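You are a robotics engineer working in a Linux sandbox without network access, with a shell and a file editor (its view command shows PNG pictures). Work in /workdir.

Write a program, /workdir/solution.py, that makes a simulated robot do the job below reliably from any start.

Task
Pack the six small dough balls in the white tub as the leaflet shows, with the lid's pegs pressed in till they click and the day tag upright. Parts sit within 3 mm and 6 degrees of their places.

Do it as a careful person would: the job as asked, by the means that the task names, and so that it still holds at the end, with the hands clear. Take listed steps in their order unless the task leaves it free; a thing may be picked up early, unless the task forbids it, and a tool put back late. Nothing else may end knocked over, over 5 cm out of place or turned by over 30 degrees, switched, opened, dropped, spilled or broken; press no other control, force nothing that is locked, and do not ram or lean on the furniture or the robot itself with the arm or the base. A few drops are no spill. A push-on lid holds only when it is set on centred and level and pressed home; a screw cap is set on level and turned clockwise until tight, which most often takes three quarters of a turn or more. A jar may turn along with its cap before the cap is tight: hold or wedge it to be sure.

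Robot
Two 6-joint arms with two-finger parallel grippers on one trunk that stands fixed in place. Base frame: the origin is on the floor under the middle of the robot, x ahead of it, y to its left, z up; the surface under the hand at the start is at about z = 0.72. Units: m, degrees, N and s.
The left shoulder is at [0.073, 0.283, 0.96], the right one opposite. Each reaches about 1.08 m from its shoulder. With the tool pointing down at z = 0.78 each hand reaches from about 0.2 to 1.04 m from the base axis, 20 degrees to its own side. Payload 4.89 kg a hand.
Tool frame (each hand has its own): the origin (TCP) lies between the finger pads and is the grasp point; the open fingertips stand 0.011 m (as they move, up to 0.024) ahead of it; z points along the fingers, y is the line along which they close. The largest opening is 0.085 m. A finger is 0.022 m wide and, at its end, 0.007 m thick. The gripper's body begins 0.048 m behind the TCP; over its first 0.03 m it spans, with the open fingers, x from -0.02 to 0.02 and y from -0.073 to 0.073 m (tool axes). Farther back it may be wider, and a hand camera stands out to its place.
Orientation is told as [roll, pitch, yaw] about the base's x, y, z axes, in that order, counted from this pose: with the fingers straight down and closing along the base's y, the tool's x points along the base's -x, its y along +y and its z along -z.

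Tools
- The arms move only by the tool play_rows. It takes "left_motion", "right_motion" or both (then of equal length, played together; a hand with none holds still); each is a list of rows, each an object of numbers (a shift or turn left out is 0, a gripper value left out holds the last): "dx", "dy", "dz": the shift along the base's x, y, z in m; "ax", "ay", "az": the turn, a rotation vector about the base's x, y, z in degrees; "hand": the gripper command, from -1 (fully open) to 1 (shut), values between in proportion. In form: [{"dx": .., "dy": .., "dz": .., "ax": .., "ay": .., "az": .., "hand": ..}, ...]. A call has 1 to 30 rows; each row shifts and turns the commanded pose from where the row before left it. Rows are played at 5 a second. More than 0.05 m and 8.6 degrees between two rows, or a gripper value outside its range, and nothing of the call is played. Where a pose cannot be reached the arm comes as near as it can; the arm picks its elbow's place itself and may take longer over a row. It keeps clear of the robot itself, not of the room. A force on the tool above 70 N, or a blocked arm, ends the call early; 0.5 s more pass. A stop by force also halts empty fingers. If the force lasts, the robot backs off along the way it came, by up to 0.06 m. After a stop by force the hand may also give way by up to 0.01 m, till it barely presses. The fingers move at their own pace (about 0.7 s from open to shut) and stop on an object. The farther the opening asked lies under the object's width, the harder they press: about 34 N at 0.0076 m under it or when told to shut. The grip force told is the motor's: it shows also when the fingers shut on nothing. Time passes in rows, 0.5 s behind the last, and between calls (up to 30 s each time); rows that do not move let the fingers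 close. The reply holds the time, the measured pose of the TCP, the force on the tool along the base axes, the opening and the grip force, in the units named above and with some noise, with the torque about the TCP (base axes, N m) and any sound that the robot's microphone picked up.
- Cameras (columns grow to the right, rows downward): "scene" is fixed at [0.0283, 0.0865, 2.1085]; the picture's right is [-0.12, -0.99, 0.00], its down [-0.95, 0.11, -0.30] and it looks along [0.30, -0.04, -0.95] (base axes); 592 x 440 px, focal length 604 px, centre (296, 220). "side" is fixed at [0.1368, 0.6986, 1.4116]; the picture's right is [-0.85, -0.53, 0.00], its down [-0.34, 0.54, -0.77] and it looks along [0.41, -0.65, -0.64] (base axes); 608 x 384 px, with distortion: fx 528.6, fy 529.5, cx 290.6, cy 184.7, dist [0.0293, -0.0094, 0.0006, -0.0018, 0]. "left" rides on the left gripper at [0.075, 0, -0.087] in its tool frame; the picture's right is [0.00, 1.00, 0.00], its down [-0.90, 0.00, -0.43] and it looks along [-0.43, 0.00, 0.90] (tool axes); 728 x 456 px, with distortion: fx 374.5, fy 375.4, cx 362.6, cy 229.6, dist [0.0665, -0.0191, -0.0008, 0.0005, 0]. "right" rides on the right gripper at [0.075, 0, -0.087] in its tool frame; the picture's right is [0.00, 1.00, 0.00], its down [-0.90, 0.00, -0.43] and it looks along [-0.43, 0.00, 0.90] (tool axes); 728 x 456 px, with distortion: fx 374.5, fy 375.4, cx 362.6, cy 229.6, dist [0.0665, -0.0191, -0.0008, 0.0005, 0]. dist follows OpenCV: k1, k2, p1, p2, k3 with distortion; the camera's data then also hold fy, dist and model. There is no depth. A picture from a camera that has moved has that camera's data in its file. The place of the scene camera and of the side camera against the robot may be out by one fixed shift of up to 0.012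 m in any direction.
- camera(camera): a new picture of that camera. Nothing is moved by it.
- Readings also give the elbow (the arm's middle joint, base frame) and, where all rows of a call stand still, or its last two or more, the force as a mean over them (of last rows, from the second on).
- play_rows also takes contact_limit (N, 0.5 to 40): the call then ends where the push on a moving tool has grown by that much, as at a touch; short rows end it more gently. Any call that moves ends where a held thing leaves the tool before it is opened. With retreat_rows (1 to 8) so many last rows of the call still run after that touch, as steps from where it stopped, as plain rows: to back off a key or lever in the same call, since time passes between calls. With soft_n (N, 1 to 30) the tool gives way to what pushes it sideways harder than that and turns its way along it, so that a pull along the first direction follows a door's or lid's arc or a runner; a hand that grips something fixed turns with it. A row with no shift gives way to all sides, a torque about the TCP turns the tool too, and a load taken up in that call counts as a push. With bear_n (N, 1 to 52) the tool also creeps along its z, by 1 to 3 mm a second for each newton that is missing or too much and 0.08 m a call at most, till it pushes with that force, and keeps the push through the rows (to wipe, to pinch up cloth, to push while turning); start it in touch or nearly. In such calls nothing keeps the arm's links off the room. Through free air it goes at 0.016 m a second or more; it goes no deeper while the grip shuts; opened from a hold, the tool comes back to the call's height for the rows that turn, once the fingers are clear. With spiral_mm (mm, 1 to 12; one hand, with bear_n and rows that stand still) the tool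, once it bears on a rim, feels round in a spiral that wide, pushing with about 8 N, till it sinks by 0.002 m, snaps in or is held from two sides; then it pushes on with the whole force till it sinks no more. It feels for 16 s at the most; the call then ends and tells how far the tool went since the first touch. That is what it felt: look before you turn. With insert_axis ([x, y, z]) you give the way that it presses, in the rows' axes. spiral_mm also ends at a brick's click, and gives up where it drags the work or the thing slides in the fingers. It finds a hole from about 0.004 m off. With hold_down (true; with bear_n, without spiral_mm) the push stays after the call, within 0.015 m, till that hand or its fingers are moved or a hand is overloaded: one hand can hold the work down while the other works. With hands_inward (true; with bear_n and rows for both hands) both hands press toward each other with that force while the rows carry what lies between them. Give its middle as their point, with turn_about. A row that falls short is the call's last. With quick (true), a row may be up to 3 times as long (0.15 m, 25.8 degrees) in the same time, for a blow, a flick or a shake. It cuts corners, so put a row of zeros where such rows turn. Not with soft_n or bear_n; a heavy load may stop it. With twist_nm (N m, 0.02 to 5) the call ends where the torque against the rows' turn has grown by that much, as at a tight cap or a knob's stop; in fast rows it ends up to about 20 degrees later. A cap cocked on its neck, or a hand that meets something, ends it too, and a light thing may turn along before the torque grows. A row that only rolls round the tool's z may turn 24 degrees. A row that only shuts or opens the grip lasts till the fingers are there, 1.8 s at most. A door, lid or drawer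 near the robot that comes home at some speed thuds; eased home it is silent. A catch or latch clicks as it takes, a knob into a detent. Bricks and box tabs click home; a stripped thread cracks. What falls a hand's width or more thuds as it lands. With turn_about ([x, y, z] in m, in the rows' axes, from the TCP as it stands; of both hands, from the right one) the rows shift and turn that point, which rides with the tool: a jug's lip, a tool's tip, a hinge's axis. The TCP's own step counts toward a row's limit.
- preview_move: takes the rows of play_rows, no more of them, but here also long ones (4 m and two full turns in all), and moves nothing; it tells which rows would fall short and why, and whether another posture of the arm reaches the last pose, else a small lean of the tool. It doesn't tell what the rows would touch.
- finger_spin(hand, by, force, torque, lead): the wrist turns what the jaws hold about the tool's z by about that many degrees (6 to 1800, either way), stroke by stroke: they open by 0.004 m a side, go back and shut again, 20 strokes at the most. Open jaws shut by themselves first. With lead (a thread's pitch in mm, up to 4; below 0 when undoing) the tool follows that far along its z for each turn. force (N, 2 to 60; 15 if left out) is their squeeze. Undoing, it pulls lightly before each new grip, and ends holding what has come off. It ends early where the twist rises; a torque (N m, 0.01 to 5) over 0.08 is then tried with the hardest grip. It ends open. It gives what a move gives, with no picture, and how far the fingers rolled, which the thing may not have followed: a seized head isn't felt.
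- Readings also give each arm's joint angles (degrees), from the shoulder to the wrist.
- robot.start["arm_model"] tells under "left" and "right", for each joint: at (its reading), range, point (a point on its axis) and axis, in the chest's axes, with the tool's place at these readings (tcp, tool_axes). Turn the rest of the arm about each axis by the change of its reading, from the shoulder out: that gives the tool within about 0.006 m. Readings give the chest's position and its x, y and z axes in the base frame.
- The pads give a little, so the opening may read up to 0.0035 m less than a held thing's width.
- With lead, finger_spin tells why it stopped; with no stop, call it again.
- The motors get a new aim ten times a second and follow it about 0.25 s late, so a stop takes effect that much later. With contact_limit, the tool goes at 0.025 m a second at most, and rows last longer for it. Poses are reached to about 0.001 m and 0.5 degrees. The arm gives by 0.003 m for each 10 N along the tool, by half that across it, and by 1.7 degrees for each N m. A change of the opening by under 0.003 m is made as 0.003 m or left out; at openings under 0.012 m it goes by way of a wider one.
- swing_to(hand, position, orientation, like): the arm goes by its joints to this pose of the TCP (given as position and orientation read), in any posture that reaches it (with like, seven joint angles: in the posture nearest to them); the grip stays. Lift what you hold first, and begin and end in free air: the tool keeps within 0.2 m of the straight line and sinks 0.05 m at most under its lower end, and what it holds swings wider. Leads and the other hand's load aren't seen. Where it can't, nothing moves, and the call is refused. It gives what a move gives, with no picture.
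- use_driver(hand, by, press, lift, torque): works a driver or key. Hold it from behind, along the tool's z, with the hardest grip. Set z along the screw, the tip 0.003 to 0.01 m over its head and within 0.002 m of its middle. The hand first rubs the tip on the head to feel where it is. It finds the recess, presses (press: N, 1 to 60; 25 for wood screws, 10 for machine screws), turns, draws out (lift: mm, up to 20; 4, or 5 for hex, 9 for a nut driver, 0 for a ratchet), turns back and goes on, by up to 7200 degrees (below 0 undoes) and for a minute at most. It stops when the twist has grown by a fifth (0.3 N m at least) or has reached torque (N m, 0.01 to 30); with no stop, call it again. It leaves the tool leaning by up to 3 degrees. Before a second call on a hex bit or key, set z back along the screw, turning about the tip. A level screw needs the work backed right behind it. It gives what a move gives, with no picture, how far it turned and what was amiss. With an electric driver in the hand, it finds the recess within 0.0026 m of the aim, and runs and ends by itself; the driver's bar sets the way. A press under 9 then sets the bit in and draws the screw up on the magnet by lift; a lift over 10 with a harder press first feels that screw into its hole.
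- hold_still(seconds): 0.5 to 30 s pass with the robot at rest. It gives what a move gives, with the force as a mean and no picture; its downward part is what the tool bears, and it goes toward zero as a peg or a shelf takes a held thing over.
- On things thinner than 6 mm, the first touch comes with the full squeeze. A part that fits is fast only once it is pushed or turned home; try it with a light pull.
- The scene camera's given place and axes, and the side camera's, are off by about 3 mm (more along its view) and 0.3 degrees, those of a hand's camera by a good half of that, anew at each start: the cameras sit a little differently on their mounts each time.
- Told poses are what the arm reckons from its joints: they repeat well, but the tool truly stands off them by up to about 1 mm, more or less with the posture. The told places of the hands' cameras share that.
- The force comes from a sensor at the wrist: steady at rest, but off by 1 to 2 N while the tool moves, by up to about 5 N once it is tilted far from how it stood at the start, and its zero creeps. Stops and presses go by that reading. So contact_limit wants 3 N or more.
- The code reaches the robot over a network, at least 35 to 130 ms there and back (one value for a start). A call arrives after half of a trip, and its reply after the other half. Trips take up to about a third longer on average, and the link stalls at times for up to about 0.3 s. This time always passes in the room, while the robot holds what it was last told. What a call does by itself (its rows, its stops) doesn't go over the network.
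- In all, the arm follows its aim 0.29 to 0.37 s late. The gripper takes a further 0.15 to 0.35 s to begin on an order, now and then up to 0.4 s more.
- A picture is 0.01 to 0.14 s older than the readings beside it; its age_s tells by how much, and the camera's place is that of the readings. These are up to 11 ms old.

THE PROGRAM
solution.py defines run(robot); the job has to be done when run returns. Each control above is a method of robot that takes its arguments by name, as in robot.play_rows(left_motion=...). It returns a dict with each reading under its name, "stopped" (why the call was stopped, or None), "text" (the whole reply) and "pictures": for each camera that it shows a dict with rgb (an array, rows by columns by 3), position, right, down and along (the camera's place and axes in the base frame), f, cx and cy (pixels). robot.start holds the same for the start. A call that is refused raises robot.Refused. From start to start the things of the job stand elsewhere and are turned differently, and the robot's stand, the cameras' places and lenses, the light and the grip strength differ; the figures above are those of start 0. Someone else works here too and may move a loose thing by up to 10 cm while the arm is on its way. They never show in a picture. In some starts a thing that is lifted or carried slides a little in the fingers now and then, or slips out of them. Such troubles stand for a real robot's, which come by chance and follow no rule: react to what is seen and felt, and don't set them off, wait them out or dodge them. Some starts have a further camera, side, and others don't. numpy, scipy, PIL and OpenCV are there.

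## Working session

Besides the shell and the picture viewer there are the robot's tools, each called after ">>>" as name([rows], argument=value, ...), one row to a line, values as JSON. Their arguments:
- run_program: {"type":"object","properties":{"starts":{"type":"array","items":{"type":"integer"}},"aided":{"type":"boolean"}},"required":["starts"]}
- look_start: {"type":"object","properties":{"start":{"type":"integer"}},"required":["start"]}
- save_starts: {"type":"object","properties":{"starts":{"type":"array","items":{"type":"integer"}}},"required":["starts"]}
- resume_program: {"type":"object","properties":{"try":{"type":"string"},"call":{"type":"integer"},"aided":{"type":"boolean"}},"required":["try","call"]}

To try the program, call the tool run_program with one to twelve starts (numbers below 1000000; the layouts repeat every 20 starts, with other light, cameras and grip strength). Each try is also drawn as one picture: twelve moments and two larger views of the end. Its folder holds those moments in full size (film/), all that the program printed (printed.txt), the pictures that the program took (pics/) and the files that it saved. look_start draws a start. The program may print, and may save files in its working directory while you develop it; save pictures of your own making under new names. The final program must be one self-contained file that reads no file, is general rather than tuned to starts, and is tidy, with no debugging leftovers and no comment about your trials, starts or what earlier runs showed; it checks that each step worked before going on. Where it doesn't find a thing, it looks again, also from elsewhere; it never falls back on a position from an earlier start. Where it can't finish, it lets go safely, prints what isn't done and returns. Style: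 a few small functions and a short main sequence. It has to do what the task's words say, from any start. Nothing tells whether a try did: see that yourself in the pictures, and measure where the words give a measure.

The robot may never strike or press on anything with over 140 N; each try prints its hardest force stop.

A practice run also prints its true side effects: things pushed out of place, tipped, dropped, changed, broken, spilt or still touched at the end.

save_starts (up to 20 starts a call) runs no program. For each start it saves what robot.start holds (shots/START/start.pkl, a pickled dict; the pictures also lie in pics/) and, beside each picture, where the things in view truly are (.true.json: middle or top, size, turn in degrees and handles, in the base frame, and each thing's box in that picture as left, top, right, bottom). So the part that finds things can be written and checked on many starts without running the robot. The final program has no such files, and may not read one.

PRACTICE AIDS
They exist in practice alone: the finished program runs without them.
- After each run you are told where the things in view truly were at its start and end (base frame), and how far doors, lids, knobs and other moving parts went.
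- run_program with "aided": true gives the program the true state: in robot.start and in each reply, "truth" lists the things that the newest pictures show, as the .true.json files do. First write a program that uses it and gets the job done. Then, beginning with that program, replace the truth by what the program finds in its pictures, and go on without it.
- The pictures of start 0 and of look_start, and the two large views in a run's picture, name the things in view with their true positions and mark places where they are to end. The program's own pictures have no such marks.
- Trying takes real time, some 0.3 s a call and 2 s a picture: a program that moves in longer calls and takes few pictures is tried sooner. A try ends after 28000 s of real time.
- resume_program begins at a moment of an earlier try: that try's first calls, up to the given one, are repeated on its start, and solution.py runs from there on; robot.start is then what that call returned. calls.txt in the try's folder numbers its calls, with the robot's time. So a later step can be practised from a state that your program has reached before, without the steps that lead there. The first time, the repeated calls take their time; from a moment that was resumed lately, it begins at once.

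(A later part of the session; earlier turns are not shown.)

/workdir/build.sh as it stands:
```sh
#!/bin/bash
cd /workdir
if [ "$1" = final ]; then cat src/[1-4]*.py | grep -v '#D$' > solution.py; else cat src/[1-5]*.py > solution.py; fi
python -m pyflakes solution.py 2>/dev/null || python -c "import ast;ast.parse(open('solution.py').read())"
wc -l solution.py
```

```bash
cd /workdir && cat src/3_arm.py src/5_debug.py; cat prac.sh lg3.sh
```

```text
# ---------------------------------------------------------------- moving

def rows_along(poses, step, turn):
    """Rows that lead straight from pose to pose."""
    path = poses[:1]
    for a, b in zip(map(numbers, poses), map(numbers, poses[1:])):
        count = int(max(norm(b[:3] - a[:3]) / step, abs(b[3:] - a[3:]).sum() / turn)) + 1
        path += [pose(*p) for p in np.linspace(a, b, count + 1)[1:]]
    return [dict(zip(("dx", "dy", "dz", "ax", "ay", "az"), np.r_[(Q - P)[:3, 3] / 1000, turn_of(Q @ inv(P))].tolist()))
            for P, Q in zip(path, path[1:])]


def route(start, goal):
    """The corners of a way to the goal that leads over everything on the table."""
    level = max(TABLE + 130, min(start[2, 3], goal[2, 3]))
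    return [raised(T, level - T[2, 3]) for T in (start, goal) if T[2, 3] < level - 1] + [goal]


# What a hand holds: the part, the grip, the part's pose in the hand, and where it can be set down again.
Load = namedtuple("Load", "part grip held origin")


class Arm:
    """One arm, its gripper and its camera. reply, the robot's latest, is shared with the other arm."""

    def __init__(self, robot, side, reply):
        self.robot, self.side, self.sign, self.reply = robot, side, 1 if side == "left" else -1, reply
        self.home = pose(430, 600 * self.sign, 1050)
        self.mount = inv(self.pose) @ camera_pose(robot.start["pictures"][side])
        self.posture = self.reading("joint angles").tolist()
        self.fix, self.gains = np.eye(4), 1
        self.opening, self.load = 85, None

    def reading(self, name):
        return np.array(self.reply[f"{self.side}_{name}"])

    @property
    def pose(self):
        return pose(*self.reading("position") * 1000, *self.reading("orientation")[::-1])

    @property
    def gap(self):
        return float(self.reading("finger_gap")) * 1000

    def play(self, rows, **options):
        """Play rows. Tells whether they ran to their end."""
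        self.reply.update(self.robot.play_rows(**{f"{self.side}_motion": rows}, **options))
        if self.reply["stopped"] or "heard" in self.reply["text"] or "out of reach" in self.reply["text"]: log("    !", self.side, str(self.reply["stopped"])[11:70], [l[:100] for l in self.reply["text"].split("\n") if "heard" in l or "reach" in l], six(self.pose), self.reading("force"), round(self.gap, 1))  #D
        travelled(self)  #D
        return not self.reply["stopped"] and "out of reach" not in self.reply["text"]

    def move(self, *goals, step=35, **options):
        """Go straight through these poses. Tells whether the hand arrived."""
        rows = rows_along([self.pose, *goals], step, 8) + [{}]
        return all(self.play(rows[i:i + 30], **options) for i in range(0, len(rows), 30))

    def go(self, *goals, step=35):
        arrived = self.move(*goals, step=step)
        self.check_hold()
        if not arrived:
            raise Failed(f"the {self.side} arm was stopped on its way")

    def travel(self, goal):
        self.go(*route(self.pose, goal))

    def feel(self, way, touch):
        """Go through poses, the first in free air, till the force touch is felt."""
        self.go(way[0], step=12)
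        self.move(*way, step=min(0.45 * touch, 3), contact_limit=touch)
        log("    felt", six(self.pose), (self.pose - way[-1])[:3, 3].round(1), self.reading("force"))  #D
        self.check_hold()

    def press(self, forces):
        """Feel round for a hole, and push straight down into it, harder each time. Tells whether it clicked."""
        for force in forces:
            self.play([{}] * 5, bear_n=force, spiral_mm=4, insert_axis=[0, 0, -1])
            if "snap" in self.reply["text"]:
                return True
        return False

    def weight(self):
        self.reply.update(self.robot.hold_still(seconds=0.5))
        return -self.reading("force")[2]

    def distance_to(self, T):
        return norm((self.pose - T)[:3, 3])

    def strain(self, T):
        """How awkward a hand pose is for this arm."""
        x, y = put(T, np.array([0, 0, 250]))[:2] - (73, 283 * self.sign)
        twist = abs(yaw_of(T) - np.degrees(np.arctan2(y, x)))
        cramp = np.interp(np.hypot(x, y), (0, 230, 270), (500, 8, 0))
        droop = 500 * (tilt_of(T) > 75)  # behind a level hand, the forearm dips to the table
        return tilt_of(T) + 0.1 * twist + 3 * max(twist - 145, 0) + cramp + droop

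    def reaches(self, poses):
        path = [self.pose]
        for goal in poses:
            path += route(path[-1], goal)
        text = self.robot.preview_move(**{f"{self.side}_motion": rows_along(path, 500, 90)})["text"]
        if "fall short" in text: log("    no reach", self.side, [six(p, 0) for p in poses], text[28:110])  #D
        return "fall short" not in text

    def park(self):
        if apart(self.pose, self.home) > 10:
            self.move(raised(self.pose, np.clip(self.home[2, 3] - self.pose[2, 3], 0, 120)))
            if not self.move(self.home):
                with contextlib.suppress(self.robot.Refused):
                    self.reply.update(self.robot.swing_to(hand=self.side, position=(self.home[:3, 3] / 1000).tolist(),
                                                          orientation=[0, 0, 0], like=self.posture))

    def grip(self, opening):
        if opening != self.opening:
            self.opening = opening
            rows = [{"hand": float(np.clip(1 - opening / 42.65, -1, 1))}, {}, {}]
            if not self.play(rows):
                self.play(rows)

    def close_on(self, opening):
        """Close to an opening. On a soft thing, which isn't shut on, go on in small steps till it is felt."""
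        self.grip(opening)
        while opening and self.opening > opening - 9:
            self.reply.update(self.robot.hold_still(seconds=1))
            if self.reading("grip_force") > 0.8:
                return
            self.grip(self.opening - 3)

    def holds(self):
        return self.gap > 2 and self.reading("grip_force") > 0.4

    def check_hold(self):
        if self.load and not (self.holds() and abs(self.gap - self.load.grip.width) < 3 + 0.25 * self.opening):
            raise Failed("it is not between the fingers")

    def look(self, at_load=False):
        """A picture, with the fingers and, unless it is looked at, their load left out."""
        view = View(self.robot.camera(camera=self.side)["pictures"][self.side], self.fix, self.gains)
        note(view, self)  #D
        view.hand = view.told @ inv(self.mount)
        view.hide(gripper(self.gap), view.hand, margin=7)
        if self.load and not at_load:
            view.hide(self.load.part.shape.solids, view.hand @ self.load.held, margin=8)
        view.own = view.blind
        return view




import pickle, warnings, zlib, copy
warnings.simplefilter("ignore")
np.set_printoptions(suppress=True, precision=2, linewidth=200, legacy="1.25")
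TRUTH = []
def log(*a):
    with open("log.txt", "a") as f: print(*a, file=f)
def six(T, n=1):
    v = numbers(T).round(n)
    return "[" + " ".join(f"{a:g}" for a in v + 0.0) + "]"
COUNT = [0]
class Spy:
    def __init__(self, robot): self.robot = robot
    def camera(self, **k):
        reply = self.robot.camera(**k)
        if k["camera"] != "scene": TRUTH[:] = reply.get("truth", [])
        return reply
    def __getattr__(self, name): return getattr(self.robot, name)
_run = run
def run(robot): _run(Spy(Primed(robot)))
def note(view, arm):
    COUNT[0] += 1
    view.meta = dict(n=COUNT[0], side=arm.side, gains=arm.gains, truth=list(TRUTH), gap=arm.gap)
def slim(a):
    if isinstance(a, View):
        d = {k: v for k, v in a.__dict__.items() if k not in ("rgb", "hsv", "images", "blind", "heights", "own")}
        d["own"] = zlib.compress(a.own.tobytes())
        d["blind"] = zlib.compress(a.blind.tobytes())
        d["heights"] = None if a.heights is None else zlib.compress(a.heights.tobytes(), 1)
        return ("view", d)
    if isinstance(a, Shape): return ("shape", a.name, a.sunk)
    if isinstance(a, list): return [slim(b) for b in a]
    return a
def rec(kind, *args):
    with open("rec.pkl", "ab") as f: pickle.dump((kind, slim(list(args))), f)
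def nearest(shape, T):
    c = middle(shape, T); key = {"tub": "dough tub"}.get(shape.name, shape.name)
    ts = [t for t in TRUTH if key in t["name"]]
    return (min(ts, key=lambda t: norm(np.array(t["centre"]) * 1000 - c)), c) if ts else (None, c)
def truth(shape, T):
    t, c = nearest(shape, T)
    return "" if t is None else f"| true-seen {(np.array(t['centre']) * 1000 - c).round(1)} tilt {t['tilt']}"
def inhand(arm, shape, held):
    t, c = nearest(shape, arm.pose @ held)
    return "" if t is None else f"| true in hand {((np.array(t['centre']) * 1000 - c) @ arm.pose[:3, :3]).round(1)} tilt {t['tilt']}"

class Primed:
    """A robot whose start holds readings and both hand pictures, also after a resume."""
    def __init__(self, robot):
        self.robot, self.start = robot, dict(robot.start)
        if not {"left", "right"} <= set(self.start.get("pictures") or ()):
            self.start = dict(robot.hold_still(seconds=0.5))
            self.start["pictures"] = {s: robot.camera(camera=s)["pictures"][s] for s in ("left", "right")}
            COUNT[0] += 2
    def __getattr__(self, name): return getattr(self.robot, name)

def grasped(arm): arm.trip = [arm.reply["clock"], 0.0, arm.pose]
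def travelled(arm):
    if getattr(arm, "trip", None):
        arm.trip[1] += arm.distance_to(arm.trip[2]); arm.trip[2] = arm.pose
def since(arm):
    return f"| since grasp {arm.reply['clock'] - arm.trip[0]:.1f} s {arm.trip[1]:.0f} mm" if getattr(arm, "trip", None) and arm.load else ""
PARTS = [LONG_DIVIDER, SHORT_DIVIDER, DOUGH_BALL, TUB_LID, LOCKING_PEG, DAY_TAG]
STOP = [-1]
def keep(job):
    if len(job.todo) <= STOP[0]: raise Failed("practice ends here")
    index = lambda items: [([p is part for p in PARTS].index(True), T) for part, T in items]
    state = dict(clock=job.arm.reply["clock"], tub=job.tub, cover=(job.cover[0].name, job.cover[1]), todo=index(job.todo), seated=index(job.seated),
                 loose=index(job.loose), fixtures=job.fixtures, cams=[(a.fix, a.gains) for a in job.arms], arm=job.arm.side, opening=[a.opening for a in job.arms], stands=index(job.stands), ball_fell=job.ball_fell)
    with open("states.pkl", "ab") as f: pickle.dump(state, f)
def restore(job, state):
    job.tub, job.cover, job.fixtures = state["tub"], ({"tub": TUB, "lid": as_seen(TUB_LID)}[state["cover"][0]], state["cover"][1]), state["fixtures"]
    job.todo, job.seated, job.loose = ([(PARTS[i], T) for i, T in state[k]] for k in ("todo", "seated", "loose"))
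    for a, (a.fix, a.gains), a.opening in zip(job.arms, state["cams"], state["opening"]): pass
    job.arm = job.arms[state["arm"] == "left"]
    job.stands, job.ball_fell = [(PARTS[i], T) for i, T in state.get("stands", [])], state.get("ball_fell", False)
DROPS, DROPPED, DICE = {}, {}, []
def practice_drop(job):
    arm, name = job.arm, job.arm.load.part.shape.name
    if not DICE: DICE.append(np.random.default_rng(int(abs(job.tub[0, 3] * 1000)) + DROPS.get("seed", 0)))
    chance, most = DROPS.get(name, (0, 0))
    key = (name, len(job.todo))
    if DROPPED.get(key, 0) >= most or DICE[0].random() > chance: return
    DROPPED[key] = DROPPED.get(key, 0) + 1
    arm.drop_at = arm.reply["clock"] + DICE[0].uniform(*DROPS.get("when", (0.8, 8.5)))
_play = Arm.play
def play(self, rows, **options):
    at = getattr(self, "drop_at", None)
    if not self.load: self.drop_at = None
    elif at is not None and not options and (k := max(int((at - self.reply["clock"] - 0.3) * 5), 0)) < len(rows):
        rows, self.drop_at, self.opening = [dict(r) for r in rows[:k + 4]], None, min(self.gap + 8, 85)
        rows[k]["hand"] = float(1 - self.opening / 42.65)
        if len(rows[k]) == 1: rows[k]["dz"] = 0.0003
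        _play(self, rows[:27] + [{}] * 3)
        log("PRACTICE DROP", self.load.part.shape.name, since(self))
        return False
    return _play(self, rows, **options)
Arm.play = play
#!/bin/bash
# ./prac.sh "step indices" "DROPS dict"
cd /workdir; ./build.sh; printf '\nSTEPS[:] = [STEPS[i] for i in %s]\nDROPS.update(%s)\n' "$1" "$2" >> solution.py
#!/bin/bash
grep -v "ranked\|  tub\|weight\|fallen:\|felt\|coax\|SITS\|no reach\|options\|calibrated\|force on the tool changed\|last look\|gripped" /workdir/runs/$1/log.txt | sed 's/true-seen/ts/; s/it is not between the fingers/not held/; s/the held thing left the tool; the comm[a-z]*/SLIP/; s/inspect dough ball/ball/' | sed -n "/${2:-.}/,\$p" | head -${3:-70} | cut -c1-${4:-125}
```

```bash
cd /workdir && awk '{printf "%s:%s:%s ", $1,$2,substr($4,1,4)} NR%12==0{print ""}' runs/050_start313/calls.txt | sed -n 13,42p; ls runs/050_start313/pics | grep png | tr '\n' ' '; ./build.sh; printf '\nSTOP[0] = 4\n' >> solution.py
```

```text
145:255.4:play 146:257.4:play 147:257.5:prev 148:259.5:play 149:259.6:came 150:261.6:play 151:261.7:came 152:263.8:play 153:267.6:play 154:267.7:prev 155:271.4:play 156:273.7:play 
157:273.8:came 158:275.8:play 159:275.9:came 160:276.5:prev 161:276.6:prev 162:279.2:play 163:281.5:play 164:281.6:came 165:284.9:play 166:285.0:came 167:286.8:play 168:287.9:hold 
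169:289.5:play 170:293.2:play 171:295.3:play 172:296.6:play 173:298.2:hold 174:299.8:play 175:300.9:hold 176:302.7:play 177:305.9:play 178:306.0:came 179:307.2:play 180:308.3:hold 
181:309.6:play 182:316.4:play 183:317.8:play 184:319.6:play 185:321.6:play 186:321.7:prev 187:324.7:play 188:326.6:play 189:326.7:came 190:328.7:play 191:328.8:came 192:329.2:prev 
193:333.3:play 194:333.4:came 195:335.4:play 196:335.5:came 197:336.1:prev 198:336.2:prev 199:338.8:play 200:341.2:play 201:341.3:came 202:344.1:play 203:344.2:came 204:346.0:play 
205:347.1:hold 206:348.7:play 207:352.5:play 208:354.6:play 209:356.0:play 210:357.6:hold 211:359.1:play 212:360.2:hold 213:362.0:play 214:364.8:play 215:364.9:came 216:366.1:play 
217:367.2:hold 218:368.6:play 219:375.4:play 220:376.7:play 221:378.7:play 222:380.7:play 223:380.8:prev 224:383.8:play 225:385.8:play 226:385.9:came 227:387.9:play 228:388.0:came 
229:390.2:play 230:396.2:play 231:396.3:came 232:396.6:prev 233:399.9:play 234:402.3:play 235:402.4:came 236:404.2:play 237:404.3:came 238:406.3:play 239:406.4:came 240:410.8:prev 
241:412.7:play 242:415.1:play 243:415.2:came 244:417.2:play 245:417.3:came 246:417.9:prev 247:418.0:prev 248:420.6:play 249:423.0:play 250:423.1:came 251:426.3:play 252:426.4:came 
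253:428.4:play 254:429.5:hold 255:431.1:play 256:434.9:play 257:436.9:play 258:438.5:hold 259:440.0:play 260:441.1:hold 261:442.9:play 262:445.7:play 263:445.8:came 264:447.0:play 
265:448.1:hold 266:449.5:play 267:456.3:play 268:457.6:play 269:459.3:play 270:461.2:play 271:461.4:prev 272:464.3:play 273:466.3:play 274:466.4:came 275:468.4:play 276:468.5:came 
277:468.9:prev 278:472.4:play 279:472.6:came 280:474.5:play 281:474.6:came 282:475.2:prev 283:475.3:prev 284:477.9:play 285:480.3:play 286:480.4:came 287:483.3:play 288:483.4:came 
289:485.2:play 290:486.3:hold 291:487.9:play 292:491.6:play 293:493.5:play 294:494.9:play 295:496.5:hold 296:498.1:play 297:499.2:hold 298:501.0:play 299:503.4:play 300:503.4:came 
301:504.6:play 302:505.8:hold 303:507.1:play 304:513.9:play 305:515.3:play 306:516.9:play 307:518.9:play 308:519.0:prev 309:522.0:play 310:523.9:play 311:524.0:came 312:526.0:play 
313:526.1:came 314:526.5:prev 315:530.5:play 316:530.6:came 317:532.6:play 318:532.7:came 319:533.3:prev 320:533.4:prev 321:536.2:play 322:538.4:play 323:538.5:came 324:541.8:play 
325:541.9:came 326:543.7:play 327:544.8:hold 328:546.3:play 329:550.1:play 330:552.2:play 331:553.6:play 332:555.2:hold 333:557.0:play 334:558.6:hold 335:560.2:play 336:561.3:hold 
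337:563.1:play 338:565.6:play 339:565.8:came 340:567.0:play 341:568.1:hold 342:569.4:play 343:576.2:play 344:577.6:play 345:579.4:play 346:581.4:play 347:581.5:prev 348:584.5:play 
349:586.5:play 350:586.5:came 351:588.5:play 352:588.6:came 353:590.7:play 354:595.9:play 355:596.0:came 356:596.2:prev 357:599.9:play 358:602.3:play 359:602.4:came 360:604.2:play 
361:604.3:came 362:606.0:play 363:606.1:came 364:610.1:prev 365:612.0:play 366:614.6:play 367:614.7:came 368:616.8:play 369:616.9:came 370:617.6:prev 371:617.7:prev 372:620.6:play 
373:623.0:play 374:623.1:came 375:626.5:play 376:626.6:came 377:628.7:play 378:629.8:hold 379:631.3:play 380:635.1:play 381:637.3:play 382:638.7:play 383:640.3:hold 384:642.0:play 
385:643.6:hold 386:645.2:play 387:646.3:hold 388:648.1:play 389:650.7:play 390:650.8:came 391:652.0:play 392:653.1:hold 393:654.5:play 394:661.3:play 395:662.6:play 396:664.4:play 
397:666.4:play 398:666.5:prev 399:669.5:play 400:671.7:play 401:671.8:came 402:673.8:play 403:673.9:came 404:676.0:play 405:681.1:play 406:681.2:came 407:682.4:prev 408:685.2:play 
409:687.4:play 410:687.5:came 411:689.3:play 412:689.4:came 413:691.2:play 414:691.3:came 415:696.2:prev 416:697.7:play 417:700.1:play 418:700.2:came 419:702.6:play 420:702.7:came 
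421:703.1:prev 422:703.2:prev 423:706.4:play 424:708.6:play 425:708.7:came 426:712.5:play 427:712.6:came 428:715.0:play 429:716.1:hold 430:717.7:play 431:721.1:play 432:723.1:play 
433:724.7:play 434:725.8:hold 435:727.5:play 436:730.7:play 437:731.9:play 438:733.0:hold 439:734.2:play 440:737.3:play 441:739.1:play 442:741.0:play 443:741.2:prev 444:743.4:play 
445:745.1:play 446:745.2:came 447:747.6:play 448:747.7:came 449:748.1:prev 450:748.2:prev 451:751.6:play 452:751.7:came 453:753.5:play 454:753.6:came 455:754.1:prev 456:754.2:prev 
457:757.0:play 458:759.4:play 459:759.5:came 460:762.5:play 461:762.6:came 462:764.7:play 463:765.8:hold 464:767.4:play 465:770.7:play 466:772.7:play 467:774.3:play 468:775.4:hold 
469:777.4:play 470:780.5:play 471:780.6:came 472:781.8:play 473:783.0:hold 474:784.5:play 475:786.6:play 476:790.9:play 477:792.6:play 478:794.6:play 479:796.4:play 480:801.2:play 
481:801.3:came 482:801.5:prev 483:804.6:play 484:806.8:play 485:806.9:came 486:808.7:play 487:808.8:came 488:810.8:play 489:810.9:came 490:812.2:prev 491:812.3:prev 492:812.4:prev 
493:812.5:prev 494:812.6:prev 495:812.7:prev 496:814.7:play 497:817.1:play 498:817.2:came 499:819.2:play 500:819.3:came 501:819.8:prev 502:819.9:prev 503:823.0:play 504:825.2:play 
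000_left.png 000_right.png 000_scene.png 000_side.png 006_scene.png 010_right.png 012_right.png 014_right.png 021_left.png 023_left.png 026_left.png 028_left.png 031_left.png 037_right.png 040_right.png 042_right.png 045_right.png 047_right.png 051_scene.png 055_right.png 057_right.png 059_right.png 065_right.png 067_right.png 073_right.png 075_right.png 087_right.png 091_right.png 101_right.png 104_right.png 107_right.png 109_right.png 115_right.png 118_right.png 129_right.png 140_right.png 142_right.png 145_right.png 148_right.png 153_right.png 155_right.png 167_right.png 177_right.png 179_right.png 186_left.png 188_left.png 193_left.png 196_left.png 209_left.png 221_left.png 223_left.png 226_left.png 229_left.png 234_left.png 236_left.png 249_left.png 261_left.png 263_left.png 267_scene.png 271_left.png 273_left.png 275_left.png 279_left.png 282_left.png 287_left.png 289_left.png 301_left.png 313_left.png 315_left.png 318_left.png 320_left.png 325_left.png 327_left.png 340_left.png 352_left.png 354_left.png 357_left.png 359_left.png 364_left.png 366_left.png 381_left.png 393_left.png 395_left.png 398_scene.png 402_left.png 404_left.png 406_left.png 410_left.png 412_left.png 417_left.png 419_left.png 434_left.png 446_left.png 448_left.png 451_scene.png 455_right.png 457_right.png 459_right.png 463_right.png 465_right.png 470_right.png 472_right.png 492_right.png 494_right.png 498_right.png 500_right.png 506_right.png 508_right.png 518_right.png 529_scene.png 533_right.png 535_right.png 537_right.png 546_right.png 548_right.png 553_right.png 555_right.png 566_right.png 583_right.png 585_right.png 590_right.png 592_right.png 603_right.png 606_right.png 616_right.png 620_right.png 622_right.png 1624 solution.py
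```

>>> run_program(starts=[313], aided=true)

```text
start 313: the program ran to its end; ended at 687 s after 408 calls; force stops 0; side effects: none; picture: runs/051_start313/film.png
truly, at the start (base frame, m): white dough tub middle [0.471, -0.096, 0.746], turned -94.0 degrees; long divider middle [0.319, -0.072, 0.743], turned -77.0 degrees; short divider middle [0.284, -0.08, 0.743], turned -77.0 degrees; short divider middle [0.249, -0.088, 0.743], turned -77.0 degrees; small dough ball middle [0.348, 0.225, 0.741], turned 82.0 degrees; small dough ball middle [0.336, 0.146, 0.741], turned 132.0 degrees; small dough ball middle [0.427, 0.214, 0.741], turned -178.0 degrees; small dough ball middle [0.416, 0.135, 0.741], turned -128.0 degrees; small dough ball middle [0.506, 0.202, 0.741], turned -78.0 degrees; small dough ball middle [0.495, 0.123, 0.741], turned -28.0 degrees; blue tub lid middle [0.441, -0.341, 0.736], turned -2.0 degrees; yellow day tag middle [0.262, -0.35, 0.748], turned -87.0 degrees; red locking peg middle [0.257, -0.253, 0.741], turned 93.0 degrees; red locking peg middle [0.26, -0.296, 0.741], turned 93.0 degrees; leaflet middle [0.728, -0.147, 0.841], turned -90.0 degrees; oiled steel tray middle [0.421, 0.174, 0.724], turned -98.0 degrees
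truly, at the end (base frame, m): white dough tub middle [0.471, -0.097, 0.746], turned -94.0 degrees; long divider middle [0.48, -0.098, 0.741], turned -94.0 degrees; short divider middle [0.477, -0.134, 0.741], turned 176.0 degrees; short divider middle [0.482, -0.062, 0.741], turned 175.0 degrees; small dough ball middle [0.448, -0.023, 0.741], turned 48.0 degrees; small dough ball middle [0.511, -0.173, 0.741], turned 113.0 degrees; small dough ball middle [0.523, -0.029, 0.741], turned 147.0 degrees; small dough ball middle [0.437, -0.168, 0.741], turned -148.0 degrees; small dough ball middle [0.517, -0.101, 0.741], turned -114.0 degrees; small dough ball middle [0.443, -0.095, 0.741], turned -63.0 degrees; blue tub lid middle [0.441, -0.341, 0.736], turned -2.0 degrees; yellow day tag middle [0.262, -0.35, 0.748], turned -87.0 degrees; red locking peg middle [0.257, -0.253, 0.741], turned 93.0 degrees; red locking peg middle [0.26, -0.296, 0.741], turned 93.0 degrees; brown takeaway box left lid wing middle [0.378, -0.582, 0.721], turned to 0.0 degrees (shut 90.0, open 0.0); brown takeaway box lid middle [0.49, -0.585, 0.721], turned to 0.0 degrees (shut 90.0, open 0.0)
truly, parts that move: brown takeaway box left lid wing turns from 90 (shut) to 0 (open) degrees: 0 at the start, 0 to 0 on the way, 0 at the end; brown takeaway box lid turns from 90 (shut) to 0 (open) degrees: 0 at the start, 0 to 0 on the way, 0 at the end; brown takeaway box lid flap turns from 90 (shut) to 0 (open) degrees: 0 at the start, 0 to 0 on the way, 0 at the end
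Stopped: practice ends here. Not in place: lid, peg, peg, day tag
```

```bash
cd /workdir && cp dev/final_b.py solution.py; grep -n "STEP dough" -A200 runs/051_start313/log.txt | grep -E "STEP|gripped|felt|weight|!|last look|depth|SITS" | cut -c1-190; grep -h "gripped 4[0-9]\|gripped 3[0-9]" runs/0[2-5]*/log.txt | awk '{print $2, int($4)}' | sort | uniq -c
```

```text
60:STEP dough ball 265.0
65-  last look [-0.1 0.1 0 0 0 0] 0.94 1.0 | true-seen [-0.8  0.1  0. ] tilt 0
66-    felt [336.8 145.7 756.5 -30.1 0.1 -0.1] [ 0.  -0.2  0.2] [-0.1  0.2  0.2]
67-  gripped 45 46.0 3.4 [-0.4  0.8  2.7]
68-    weight 1.8 dough ball
69-    felt [511.3 -173.5 757.1 -49.7 0 0] [-0.  -0.5  0.5] [0.4 0.  2.5]
70-    depth [-0.  -0.5  0. ] False
73-  SITS? [ 0.6 -0.2  0. ] 0.0
74:STEP dough ball 331.8
79-  last look [-0.5 -0.1 0 0 0 0] 0.98 1.0 | true-seen [0.4 0.6 0. ] tilt 0
80-    felt [415.3 134.6 756.2 -30.1 0.3 0] [-0.3  0.2 -0.1] [0.2 0.5 0.6]
81-  gripped 45 46.0 2.9 [-0.3  0.7  3.3]
82-    weight 0.8 dough ball
83-    felt [437.2 -167.6 757.4 -49.4 -0.1 0] [-0.  -0.7  0.6] [0.5 0.3 0.7]
84-    depth [-0.  -0.7  0.1] False
87-  SITS? [ 0.7 -0.2  0. ] 0.0
88:STEP dough ball 390.4
97-  last look [-0.3 0 0 0 0 0] 0.97 1.0 | true-seen [-0.6  0.2  0. ] tilt 0
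98-    felt [506.1 202 757.5 -14.6 0 0.4] [-0.5  0.2  1.2] [ 0.4  0.4 -0.1]
99-  gripped 45 44.8 4.5 [0.  0.3 3.1]
100-    weight 1.3 dough ball
101-    felt [516.6 -100.8 758 -49.7 -0.1 -0.3] [-0.2 -0.1  0.6] [-0.2  0.5  0.8]
102-    depth [-0.2 -0.1  0.1] False
105-  SITS? [ 0.1 -0.2  0. ] 0.0
106:STEP dough ball 475.1
111-  last look [-0.5 -0.2 0 0 0 0] 0.99 1.0 | true-seen [0.1 0.4 0. ] tilt 0
112-    felt [494.9 122.4 756.4 -15.1 -0.3 -0.3] [ 0.  -0.2  0.1] [0.3 0.6 0. ]
113-  gripped 45 43.2 4.8 [-0.1  0.7  2.9]
114-    weight 1.2 dough ball
115-    felt [443.9 -95.7 757.9 -49.8 0.1 -0.1] [ 0.6 -0.1  0.7] [-0.3  0.2  1.5]
116-    depth [ 0.6 -0.1  0.2] False
119-  SITS? [0.2 0.2 0. ] 0.0
120:STEP dough ball 533.1
125-  last look [0 -0.3 0 0 0 0] 0.96 1.0 | true-seen [-0.6  0.7  0. ] tilt 0
126-    felt [428.2 213.4 756.8 -15 -0.1 0] [0.6 0.1 0.5] [0.3 0.7 0.1]
127-    ! left row 3 (left hand): the held thing left the tool; the comman [] [428.2 213.4 756.9 -15 0 -0.1] [0.3 0.4 0.2] 46.4
128-  gripped 45 44.0 2.4 [0.2 0.1 1.6]
129-    weight 1.3 dough ball
130-    felt [523.3 -29.8 757.6 -49.5 0.2 0.1] [ 0.3 -0.2  0.6] [-0.3  0.   1.9]
131-    depth [ 0.3 -0.2  0.1] False
134-  SITS? [-0.6  0.5  0. ] 0.0
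135:STEP dough ball 594.9
143-  last look [-0.3 -0.3 0 0 0 0] 0.95 1.0 | true-seen [-0.3  0.2  0. ] tilt 0
144-    felt [348.2 224.5 756.8 -15.1 -0.4 -0.4] [-0.1 -0.3  0.5] [-0.2  0.2  0. ]
145-  gripped 45 46.0 3.0 [ 0.6 -0.1  2.4]
146-    weight 1.6 dough ball
147-    ! left row 3 (left hand): the force on the tool changed by as much [] [448.3 -23.6 757.8 -49.6 -0.4 -0.1] [0.3 0.3 0.7] 46.0
148-    felt [448.3 -23.6 757.8 -49.6 -0.4 -0.1] [-0.2 -0.3  0.3] [0.3 0.3 0.7]
149-    depth [-0.2 -0.3 -0.2] False
152-  SITS? [-0.  -0.5  0. ] 0.0
153-STEP lid 676.0
      1 41 3
      1 42 4
      1 42 5
      1 42 6
      1 43 1
      1 44 2
      2 44 3
      3 45 0
     37 45 1
      1 45 18
    131 45 2
    189 45 3
     80 45 4
     14 45 5
      6 45 6
      1 45 7
```

```bash
cd /workdir && grep -H "gripped \(4[0-4]\|3[0-9]\)" runs/*/log.txt | cut -c1-120; echo; grep -H "gripped 45 [0-9.]* \([6-9]\.\|1[0-9]\.\|0\.\)" runs/*/log.txt | cut -c1-120; echo; grep -h "gripped 45" runs/*/log.txt | awk '{g=int($3+0.5); n[g]++; s[g]+=$4; if($4>m[g])m[g]=$4; if(!(g in l)||$4<l[g])l[g]=$4} END{for(g in n) print g, n[g], s[g]/n[g], l[g], m[g]}' | sort -n; ls dev | head -100; ls *.md notes* 2>/dev/null
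```

```text
runs/009_start2/log.txt:  gripped 33.8 39.0 [0.6 0.3 0.6]
runs/009_start9/log.txt:  gripped 33.9 32.7 [0.  0.2 0.7]
runs/009_start9/log.txt:  gripped 33.9 32.8 [-0.1  0.1  0.6]
runs/011_start9/log.txt:  gripped 44.1 4.3 [-0.7  0.1  2.8]
runs/011_start9/log.txt:  gripped 44.4 5.4 [-1.   1.2  3.8]
runs/011_start9/log.txt:  gripped 43.5 5.4 [0.  0.7 3. ]
runs/011_start9/log.txt:  gripped 43.5 7.0 [-0.6 -0.3  3.5]
runs/019_start0/log.txt:  gripped 42 43.2 3.6 [ 0.4 -0.3 -0.6]
runs/019_start0/log.txt:  gripped 42 44.0 6.2 [ 0.  -0.1  2. ]
runs/022_start15/log.txt:  gripped 42 44.1 5.5 [ 0.1 -0.2  2. ]
runs/024_start15/log.txt:  gripped 43 43.7 1.9 [1.  0.5 0.9]
runs/024_start17/log.txt:  gripped 42 42.0 4.0 [ 0.6 -0.9  2.7]
runs/024_start17/log.txt:  gripped 41 41.7 3.0 [-2.5 -1.6  5.4]
runs/024_start17/log.txt:  gripped 44 45.1 2.9 [ 1.  -0.9  2.5]
runs/024_start18/log.txt:  gripped 44 45.2 3.9 [0.4 0.3 2.2]
runs/024_start18/log.txt:  gripped 42 42.8 6.0 [ 0.7 -0.2  1. ]
runs/024_start18/log.txt:  gripped 44 45.6 3.9 [0.4 0.3 1.2]

runs/021_start9/log.txt:  gripped 45 43.5 6.2 [-0.7  1.3  5.4]
runs/021_start9/log.txt:  gripped 45 44.4 6.0 [-1.   1.1  6. ]
runs/025_start50/log.txt:  gripped 45 47.1 6.2 [-0.2 -3.4  4.1]
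runs/025_start50/log.txt:  gripped 45 46.7 7.0 [ 0.8 -3.2  2.8]
runs/025_start50/log.txt:  gripped 45 47.1 6.6 [ 0.5 -3.9  3.6]
runs/025_start50/log.txt:  gripped 45 47.1 6.0 [ 1.  -3.8  3. ]
runs/036_start227/log.txt:  gripped 45 44.0 6.3 [0.4 0.1 2.9]
runs/036_start227/log.txt:  gripped 45 45.3 0.9 [ 0.5 -0.2  1.4]
runs/036_start227/log.txt:  gripped 45 45.3 0.9 [ 0.5 -0.2  2. ]
runs/036_start227/log.txt:  gripped 45 45.6 0.9 [ 0.2 -0.7  0. ]
runs/040_start204/log.txt:  gripped 45 41.8 18.5 [-1.1  0.3 -0.1]

2 1 0 [0. [0.
42 1 18.5 18.5 18.5
43 1 4.8 4.8 4.8
44 21 3.74286 1.3 6.3
45 34 3.35588 0.9 5.9
46 345 3.08957 0.9 5.7
47 69 3.73188 2.2 7.0
53 1 1.7 1.7 1.7
b1.py
b2.py
b3.py
b4.py
b5.py
b6.py
b7.py
base.py
c1.pkl
c1.py
c2.py
c3.py
e1.py
e2.py
e3.py
ed.py
exp_043.py
f1.py
final_a.py
final_b.py
geo.py
mont.py
off.py
p1.py
p2.py
p3.py
p4.py
p5.py
p6.py
p7.py
probe1.py
probe2.py
probe3.py
probe4.py
probe5.py
probe6.py
q1.py
q2.py
q3.py
q4.py
q5.py
r1.py
r2.py
r3.py
r4.py
r5.py
r6.py
r7.py
resume.py
sheet.py
small.pkl
src_v1
src_v10
src_v11
src_v12
src_v2
src_v3
src_v4
src_v5
src_v6
src_v7
src_v8
src_v9
t1.py
t2.py
t3.py
t4.py
t5.py
t6.py
t7.py
t8.py
t9.py
tools.py
u1.py
u2.py
u3.py
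u4.py
u5.py
v0.py
w1.py
w2.png
w2.py
w3.py
w4.py
```

```bash
cd /workdir && ls runs | sed 's/_start.*//' | uniq -c | tr '\n' ';'; for r in runs/00[1-9]* runs/01[0-5]*; do if grep -qi "grip_force\|grip force" $r/solution.py 2>/dev/null; then echo $r $(wc -l < $r/printed.txt); fi; done | head -40
```

```text
      1 002;      1 003;      1 004;      1 005;      1 006;      2 007;      1 008;      2 009;      1 010;      4 011;      1 012;      1 013;      1 014;      1 015;      1 016;      1 017;      1 018;      2 019;      1 020;      8 021;     12 022;      4 023;      4 024;     12 025;      8 026;      3 027;      2 028;      1 029;      1 030;      1 031;     10 032;     10 033;      8 034;      6 035;      6 036;      6 037;      1 038;      1 039;      1 040;     10 041;      1 042;      1 043;      1 044;      1 045;      1 046;     10 047;     10 048;      8 049;     10 050;      1 051;runs/002_start0 54
runs/003_start0 55
runs/004_start0 48
runs/005_start0 183
runs/007_start1 216
runs/007_start2 267
runs/009_start2 4
runs/009_start9 7
runs/011_start10 1
runs/011_start2 2
runs/011_start6 3
runs/011_start9 2
runs/012_start9 14
runs/013_start9 13
runs/014_start9 16
runs/015_start9 41
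```

```bash
cd /workdir && cat > solution.py <<'EOF'
def run(robot):
    s = robot.start
    print("START", s["clock"], s["left_finger_gap"], s["left_grip_force"], s["left_force"], s["left_position"], s.get("stopped"))
    for i in range(3):
        s = robot.hold_still(seconds=0.5)
        print(s["clock"], s["left_finger_gap"], s["left_grip_force"], s["left_force"])
EOF
sed -n 326,336p runs/050_start313/calls.txt
```

```text
326 543.7 s play_rows
327 544.8 s hold_still
328 546.3 s play_rows
329 550.1 s play_rows
330 552.2 s play_rows
331 553.6 s play_rows
332 555.2 s hold_still
333 557.0 s play_rows
334 558.6 s hold_still
335 560.2 s play_rows
336 561.3 s hold_still
```

>>> resume_program(try="050_start313", call=332)

```text
start 313: the program ran to its end; ended at 559 s after 3 calls; force stops 0; side effects: db ball3 broken; db ball2 is still touched; picture: runs/052_start313/film.png
truly, at the start (base frame, m): white dough tub middle [0.471, -0.096, 0.746], turned -94.0 degrees; long divider middle [0.319, -0.072, 0.743], turned -77.0 degrees; short divider middle [0.284, -0.08, 0.743], turned -77.0 degrees; short divider middle [0.249, -0.088, 0.743], turned -77.0 degrees; small dough ball middle [0.348, 0.225, 0.741], turned 82.0 degrees; small dough ball middle [0.336, 0.146, 0.741], turned 132.0 degrees; small dough ball middle [0.427, 0.214, 0.741], turned -178.0 degrees; small dough ball middle [0.416, 0.135, 0.741], turned -128.0 degrees; small dough ball middle [0.506, 0.202, 0.741], turned -78.0 degrees; small dough ball middle [0.495, 0.123, 0.741], turned -28.0 degrees; blue tub lid middle [0.441, -0.341, 0.736], turned -2.0 degrees; yellow day tag middle [0.262, -0.35, 0.748], turned -87.0 degrees; red locking peg middle [0.257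, -0.253, 0.741], turned 93.0 degrees; red locking peg middle [0.26, -0.296, 0.741], turned 93.0 degrees; leaflet middle [0.728, -0.147, 0.841], turned -90.0 degrees; oiled steel tray middle [0.421, 0.174, 0.724], turned -98.0 degrees
truly, at the end (base frame, m): white dough tub middle [0.471, -0.097, 0.746], turned -94.0 degrees; long divider middle [0.48, -0.098, 0.741], turned -94.0 degrees; short divider middle [0.478, -0.134, 0.741], turned 176.0 degrees; short divider middle [0.483, -0.062, 0.741], turned 176.0 degrees; small dough ball middle [0.348, 0.225, 0.741], turned 82.0 degrees; small dough ball middle [0.512, -0.172, 0.741], turned 113.0 degrees; small dough ball middle [0.427, 0.214, 0.741], turned -179.0 degrees; small dough ball middle [0.438, -0.166, 0.741], turned -149.0 degrees; small dough ball middle [0.518, -0.099, 0.741], turned -112.0 degrees; small dough ball middle [0.443, -0.095, 0.741], turned -63.0 degrees; blue tub lid middle [0.441, -0.341, 0.736], turned -2.0 degrees; yellow day tag middle [0.262, -0.35, 0.748], turned -87.0 degrees; red locking peg middle [0.257, -0.253, 0.741], turned 93.0 degrees; red locking peg middle [0.26, -0.296, 0.741], turned 93.0 degrees; oiled steel tray middle [0.421, 0.174, 0.724], turned -98.0 degrees; divider rack middle [0.284, -0.08, 0.729], turned -78.0 degrees
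truly, parts that move: brown takeaway box left lid wing turns from 90 (shut) to 0 (open) degrees: 0 at the start, 0 to 0 on the way, 0 at the end; brown takeaway box lid turns from 90 (shut) to 0 (open) degrees: 0 at the start, 0 to 0 on the way, 0 at the end; brown takeaway box lid flap turns from 90 (shut) to 0 (open) degrees: 0 at the start, 0 to 0 on the way, 0 at the end
START 555.2 0.0456 0.9 [0.1, 0.4, -0.5] [0.428, 0.2137, 0.757] None
556.3 0.0456 0.4 [0.2, 0.4, -0.6]
557.4 0.0456 0.9 [0.2, 0.3, -0.5]
558.5 0.0456 0.5 [0.2, 0.3, -0.5]
```

>>> resume_program(try="050_start313", call=334)

```text
start 313: the program ran to its end; ended at 562 s after 3 calls; force stops 0; side effects: db ball3 broken; db ball2 is still touched; picture: runs/053_start313/film.png
truly, at the start (base frame, m): white dough tub middle [0.471, -0.096, 0.746], turned -94.0 degrees; long divider middle [0.319, -0.072, 0.743], turned -77.0 degrees; short divider middle [0.284, -0.08, 0.743], turned -77.0 degrees; short divider middle [0.249, -0.088, 0.743], turned -77.0 degrees; small dough ball middle [0.348, 0.225, 0.741], turned 82.0 degrees; small dough ball middle [0.336, 0.146, 0.741], turned 132.0 degrees; small dough ball middle [0.427, 0.214, 0.741], turned -178.0 degrees; small dough ball middle [0.416, 0.135, 0.741], turned -128.0 degrees; small dough ball middle [0.506, 0.202, 0.741], turned -78.0 degrees; small dough ball middle [0.495, 0.123, 0.741], turned -28.0 degrees; blue tub lid middle [0.441, -0.341, 0.736], turned -2.0 degrees; yellow day tag middle [0.262, -0.35, 0.748], turned -87.0 degrees; red locking peg middle [0.257, -0.253, 0.741], turned 93.0 degrees; red locking peg middle [0.26, -0.296, 0.741], turned 93.0 degrees; leaflet middle [0.728,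 -0.147, 0.841], turned -90.0 degrees; oiled steel tray middle [0.421, 0.174, 0.724], turned -98.0 degrees
truly, at the end (base frame, m): white dough tub middle [0.471, -0.097, 0.746], turned -94.0 degrees; long divider middle [0.48, -0.098, 0.741], turned -94.0 degrees; short divider middle [0.478, -0.134, 0.741], turned 176.0 degrees; short divider middle [0.483, -0.062, 0.741], turned 176.0 degrees; small dough ball middle [0.348, 0.225, 0.741], turned 82.0 degrees; small dough ball middle [0.512, -0.172, 0.741], turned 113.0 degrees; small dough ball middle [0.427, 0.214, 0.741], turned -179.0 degrees; small dough ball middle [0.438, -0.166, 0.741], turned -149.0 degrees; small dough ball middle [0.518, -0.099, 0.741], turned -112.0 degrees; small dough ball middle [0.443, -0.095, 0.741], turned -63.0 degrees; blue tub lid middle [0.441, -0.341, 0.736], turned -2.0 degrees; yellow day tag middle [0.262, -0.35, 0.748], turned -87.0 degrees; red locking peg middle [0.257, -0.253, 0.741], turned 93.0 degrees; red locking peg middle [0.26, -0.296, 0.741], turned 93.0 degrees; oiled steel tray middle [0.421, 0.174, 0.724], turned -98.0 degrees; divider rack middle [0.284, -0.08, 0.729], turned -78.0 degrees
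START 558.6 0.0412 4.8 [0.3, 0.4, 2.4] [0.428, 0.2137, 0.7577] None
559.7 0.0412 4.3 [0.2, 0.3, 2.4]
560.8 0.0412 4.8 [0.1, 0.4, 2.5]
561.9 0.0412 4.6 [0.2, 0.2, 2.3]
```

>>> resume_program(try="050_start313", call=210)

```text
start 313: the program ran to its end; ended at 361 s after 3 calls; force stops 0; side effects: db ball3 broken; db ball3 is still touched; picture: runs/054_start313/film.png
truly, at the start (base frame, m): white dough tub middle [0.471, -0.096, 0.746], turned -94.0 degrees; long divider middle [0.319, -0.072, 0.743], turned -77.0 degrees; short divider middle [0.284, -0.08, 0.743], turned -77.0 degrees; short divider middle [0.249, -0.088, 0.743], turned -77.0 degrees; small dough ball middle [0.348, 0.225, 0.741], turned 82.0 degrees; small dough ball middle [0.336, 0.146, 0.741], turned 132.0 degrees; small dough ball middle [0.427, 0.214, 0.741], turned -178.0 degrees; small dough ball middle [0.416, 0.135, 0.741], turned -128.0 degrees; small dough ball middle [0.506, 0.202, 0.741], turned -78.0 degrees; small dough ball middle [0.495, 0.123, 0.741], turned -28.0 degrees; blue tub lid middle [0.441, -0.341, 0.736], turned -2.0 degrees; yellow day tag middle [0.262, -0.35, 0.748], turned -87.0 degrees; red locking peg middle [0.257, -0.253, 0.741], turned 93.0 degrees; red locking peg middle [0.26, -0.296, 0.741], turned 93.0 degrees; leaflet middle [0.728, -0.147, 0.841], turned -90.0 degrees; oiled steel tray middle [0.421, 0.174, 0.724], turned -98.0 degrees
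truly, at the end (base frame, m): white dough tub middle [0.471, -0.097, 0.746], turned -94.0 degrees; long divider middle [0.48, -0.098, 0.741], turned -94.0 degrees; short divider middle [0.478, -0.134, 0.741], turned 176.0 degrees; short divider middle [0.483, -0.062, 0.741], turned 176.0 degrees; small dough ball middle [0.348, 0.225, 0.741], turned 82.0 degrees; small dough ball middle [0.512, -0.172, 0.741], turned 113.0 degrees; small dough ball middle [0.427, 0.214, 0.741], turned -178.0 degrees; small dough ball middle [0.416, 0.134, 0.741], turned -129.0 degrees; small dough ball middle [0.506, 0.202, 0.741], turned -78.0 degrees; small dough ball middle [0.495, 0.123, 0.741], turned -28.0 degrees; blue tub lid middle [0.441, -0.341, 0.736], turned -2.0 degrees; yellow day tag middle [0.262, -0.35, 0.748], turned -87.0 degrees; red locking peg middle [0.257, -0.253, 0.741], turned 93.0 degrees; red locking peg middle [0.26, -0.296, 0.741], turned 93.0 degrees; oiled steel tray middle [0.421, 0.174, 0.724], turned -98.0 degrees; divider rack middle [0.284, -0.08, 0.729], turned -78.0 degrees
truly, parts that move: brown takeaway box left lid wing turns from 90 (shut) to 0 (open) degrees: 0 at the start, 0 to 0 on the way, 0 at the end; brown takeaway box lid turns from 90 (shut) to 0 (open) degrees: 0 at the start, 0 to 0 on the way, 0 at the end; brown takeaway box lid flap turns from 90 (shut) to 0 (open) degrees: 0 at the start, 0 to 0 on the way, 0 at the end
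START 357.6 0.0456 1.0 [0.3, 0.3, -0.3] [0.416, 0.1343, 0.7572] None
358.7 0.0456 0.5 [0.2, 0.2, -0.2]
359.8 0.0456 0.9 [0.2, 0.3, -0.1]
360.9 0.0456 0.8 [0.1, 0.3, 0.0]
```

>>> resume_program(try="050_start313", call=219)

```text
start 313: the program ran to its end; ended at 379 s after 3 calls; force stops 0; side effects: db ball3 broken; db ball3 is still touched; picture: runs/055_start313/film.png
truly, at the start (base frame, m): white dough tub middle [0.471, -0.096, 0.746], turned -94.0 degrees; long divider middle [0.319, -0.072, 0.743], turned -77.0 degrees; short divider middle [0.284, -0.08, 0.743], turned -77.0 degrees; short divider middle [0.249, -0.088, 0.743], turned -77.0 degrees; small dough ball middle [0.348, 0.225, 0.741], turned 82.0 degrees; small dough ball middle [0.336, 0.146, 0.741], turned 132.0 degrees; small dough ball middle [0.427, 0.214, 0.741], turned -178.0 degrees; small dough ball middle [0.416, 0.135, 0.741], turned -128.0 degrees; small dough ball middle [0.506, 0.202, 0.741], turned -78.0 degrees; small dough ball middle [0.495, 0.123, 0.741], turned -28.0 degrees; blue tub lid middle [0.441, -0.341, 0.736], turned -2.0 degrees; yellow day tag middle [0.262, -0.35, 0.748], turned -87.0 degrees; red locking peg middle [0.257, -0.253, 0.741], turned 93.0 degrees; red locking peg middle [0.26, -0.296, 0.741], turned 93.0 degrees; leaflet middle [0.728, -0.147, 0.841], turned -90.0 degrees; oiled steel tray middle [0.421, 0.174, 0.724], turned -98.0 degrees
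truly, at the end (base frame, m): white dough tub middle [0.471, -0.097, 0.746], turned -94.0 degrees; long divider middle [0.48, -0.098, 0.741], turned -94.0 degrees; short divider middle [0.478, -0.134, 0.741], turned 176.0 degrees; short divider middle [0.483, -0.062, 0.741], turned 176.0 degrees; small dough ball middle [0.348, 0.225, 0.741], turned 82.0 degrees; small dough ball middle [0.512, -0.172, 0.741], turned 113.0 degrees; small dough ball middle [0.427, 0.214, 0.741], turned -178.0 degrees; small dough ball middle [0.438, -0.166, 0.744], turned -149.0 degrees; small dough ball middle [0.506, 0.202, 0.741], turned -78.0 degrees; small dough ball middle [0.495, 0.123, 0.741], turned -28.0 degrees; blue tub lid middle [0.441, -0.341, 0.736], turned -2.0 degrees; yellow day tag middle [0.262, -0.35, 0.748], turned -87.0 degrees; red locking peg middle [0.257, -0.253, 0.741], turned 93.0 degrees; red locking peg middle [0.26, -0.296, 0.741], turned 93.0 degrees; divider rack middle [0.284, -0.08, 0.729], turned -78.0 degrees; peg holder middle [0.26, -0.308, 0.729], turned -87.0 degrees
START 375.4 0.0456 0.4 [0.1, 0.7, -0.3] [0.4382, -0.1667, 0.7604] None
376.5 0.0456 1.2 [0.1, 0.7, -0.6]
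377.6 0.0456 1.4 [0.2, 0.9, -0.6]
378.7 0.0456 1.3 [0.1, 0.6, -0.5]
```

```bash
cd /workdir && cat > solution.py <<'EOF'
def run(robot):
    s = robot.start
    print("START", s["clock"], s["left_finger_gap"], s["left_grip_force"], s["left_force"], s["left_position"], s.get("stopped"))
    print([l[:200] for l in s["text"].split("\n") if not l.startswith(("left_", "right_", "chest"))])
EOF
```

```text
(no output)
```

>>> resume_program(try="050_start313", call=208)

```text
start 313: the program ran to its end; ended at 355 s after 0 calls; force stops 0; side effects: db ball3 broken; db ball3 is still touched; picture: runs/056_start313/film.png
truly, at the start (base frame, m): white dough tub middle [0.471, -0.096, 0.746], turned -94.0 degrees; long divider middle [0.319, -0.072, 0.743], turned -77.0 degrees; short divider middle [0.284, -0.08, 0.743], turned -77.0 degrees; short divider middle [0.249, -0.088, 0.743], turned -77.0 degrees; small dough ball middle [0.348, 0.225, 0.741], turned 82.0 degrees; small dough ball middle [0.336, 0.146, 0.741], turned 132.0 degrees; small dough ball middle [0.427, 0.214, 0.741], turned -178.0 degrees; small dough ball middle [0.416, 0.135, 0.741], turned -128.0 degrees; small dough ball middle [0.506, 0.202, 0.741], turned -78.0 degrees; small dough ball middle [0.495, 0.123, 0.741], turned -28.0 degrees; blue tub lid middle [0.441, -0.341, 0.736], turned -2.0 degrees; yellow day tag middle [0.262, -0.35, 0.748], turned -87.0 degrees; red locking peg middle [0.257, -0.253, 0.741], turned 93.0 degrees; red locking peg middle [0.26, -0.296, 0.741], turned 93.0 degrees; leaflet middle [0.728, -0.147, 0.841], turned -90.0 degrees; oiled steel tray middle [0.421, 0.174, 0.724], turned -98.0 degrees
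truly, at the end (base frame, m): white dough tub middle [0.471, -0.097, 0.746], turned -94.0 degrees; long divider middle [0.48, -0.098, 0.741], turned -94.0 degrees; short divider middle [0.478, -0.134, 0.741], turned 176.0 degrees; short divider middle [0.483, -0.062, 0.741], turned 176.0 degrees; small dough ball middle [0.348, 0.225, 0.741], turned 82.0 degrees; small dough ball middle [0.512, -0.172, 0.741], turned 113.0 degrees; small dough ball middle [0.427, 0.214, 0.741], turned -178.0 degrees; small dough ball middle [0.416, 0.135, 0.741], turned -129.0 degrees; small dough ball middle [0.506, 0.202, 0.741], turned -78.0 degrees; small dough ball middle [0.495, 0.123, 0.741], turned -28.0 degrees; blue tub lid middle [0.441, -0.341, 0.736], turned -2.0 degrees; yellow day tag middle [0.262, -0.35, 0.748], turned -87.0 degrees; red locking peg middle [0.257, -0.253, 0.741], turned 93.0 degrees; red locking peg middle [0.26, -0.296, 0.741], turned 93.0 degrees; oiled steel tray middle [0.421, 0.174, 0.724], turned -98.0 degrees; divider rack middle [0.284, -0.08, 0.729], turned -78.0 degrees
truly, parts that move: brown takeaway box left lid wing turns from 90 (shut) to 0 (open) degrees: 0 at the start, 0 to 0 on the way, 0 at the end; brown takeaway box lid turns from 90 (shut) to 0 (open) degrees: 0 at the start, 0 to 0 on the way, 0 at the end; brown takeaway box lid flap turns from 90 (shut) to 0 (open) degrees: 0 at the start, 0 to 0 on the way, 0 at the end
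START 354.6 0.0456 0.9 [0.3, 0.3, -0.1] [0.4159, 0.1344, 0.7572] stopped in row 3 (left hand): the held thing left the tool; the commanded pose is now the measured one
['clock: 354.6', "left joints allow a turn about the tool's z of: [160.0, -180.0]", 'stopped in row 3 (left hand): the held thing left the tool; the commanded pose is now the measured one']
```

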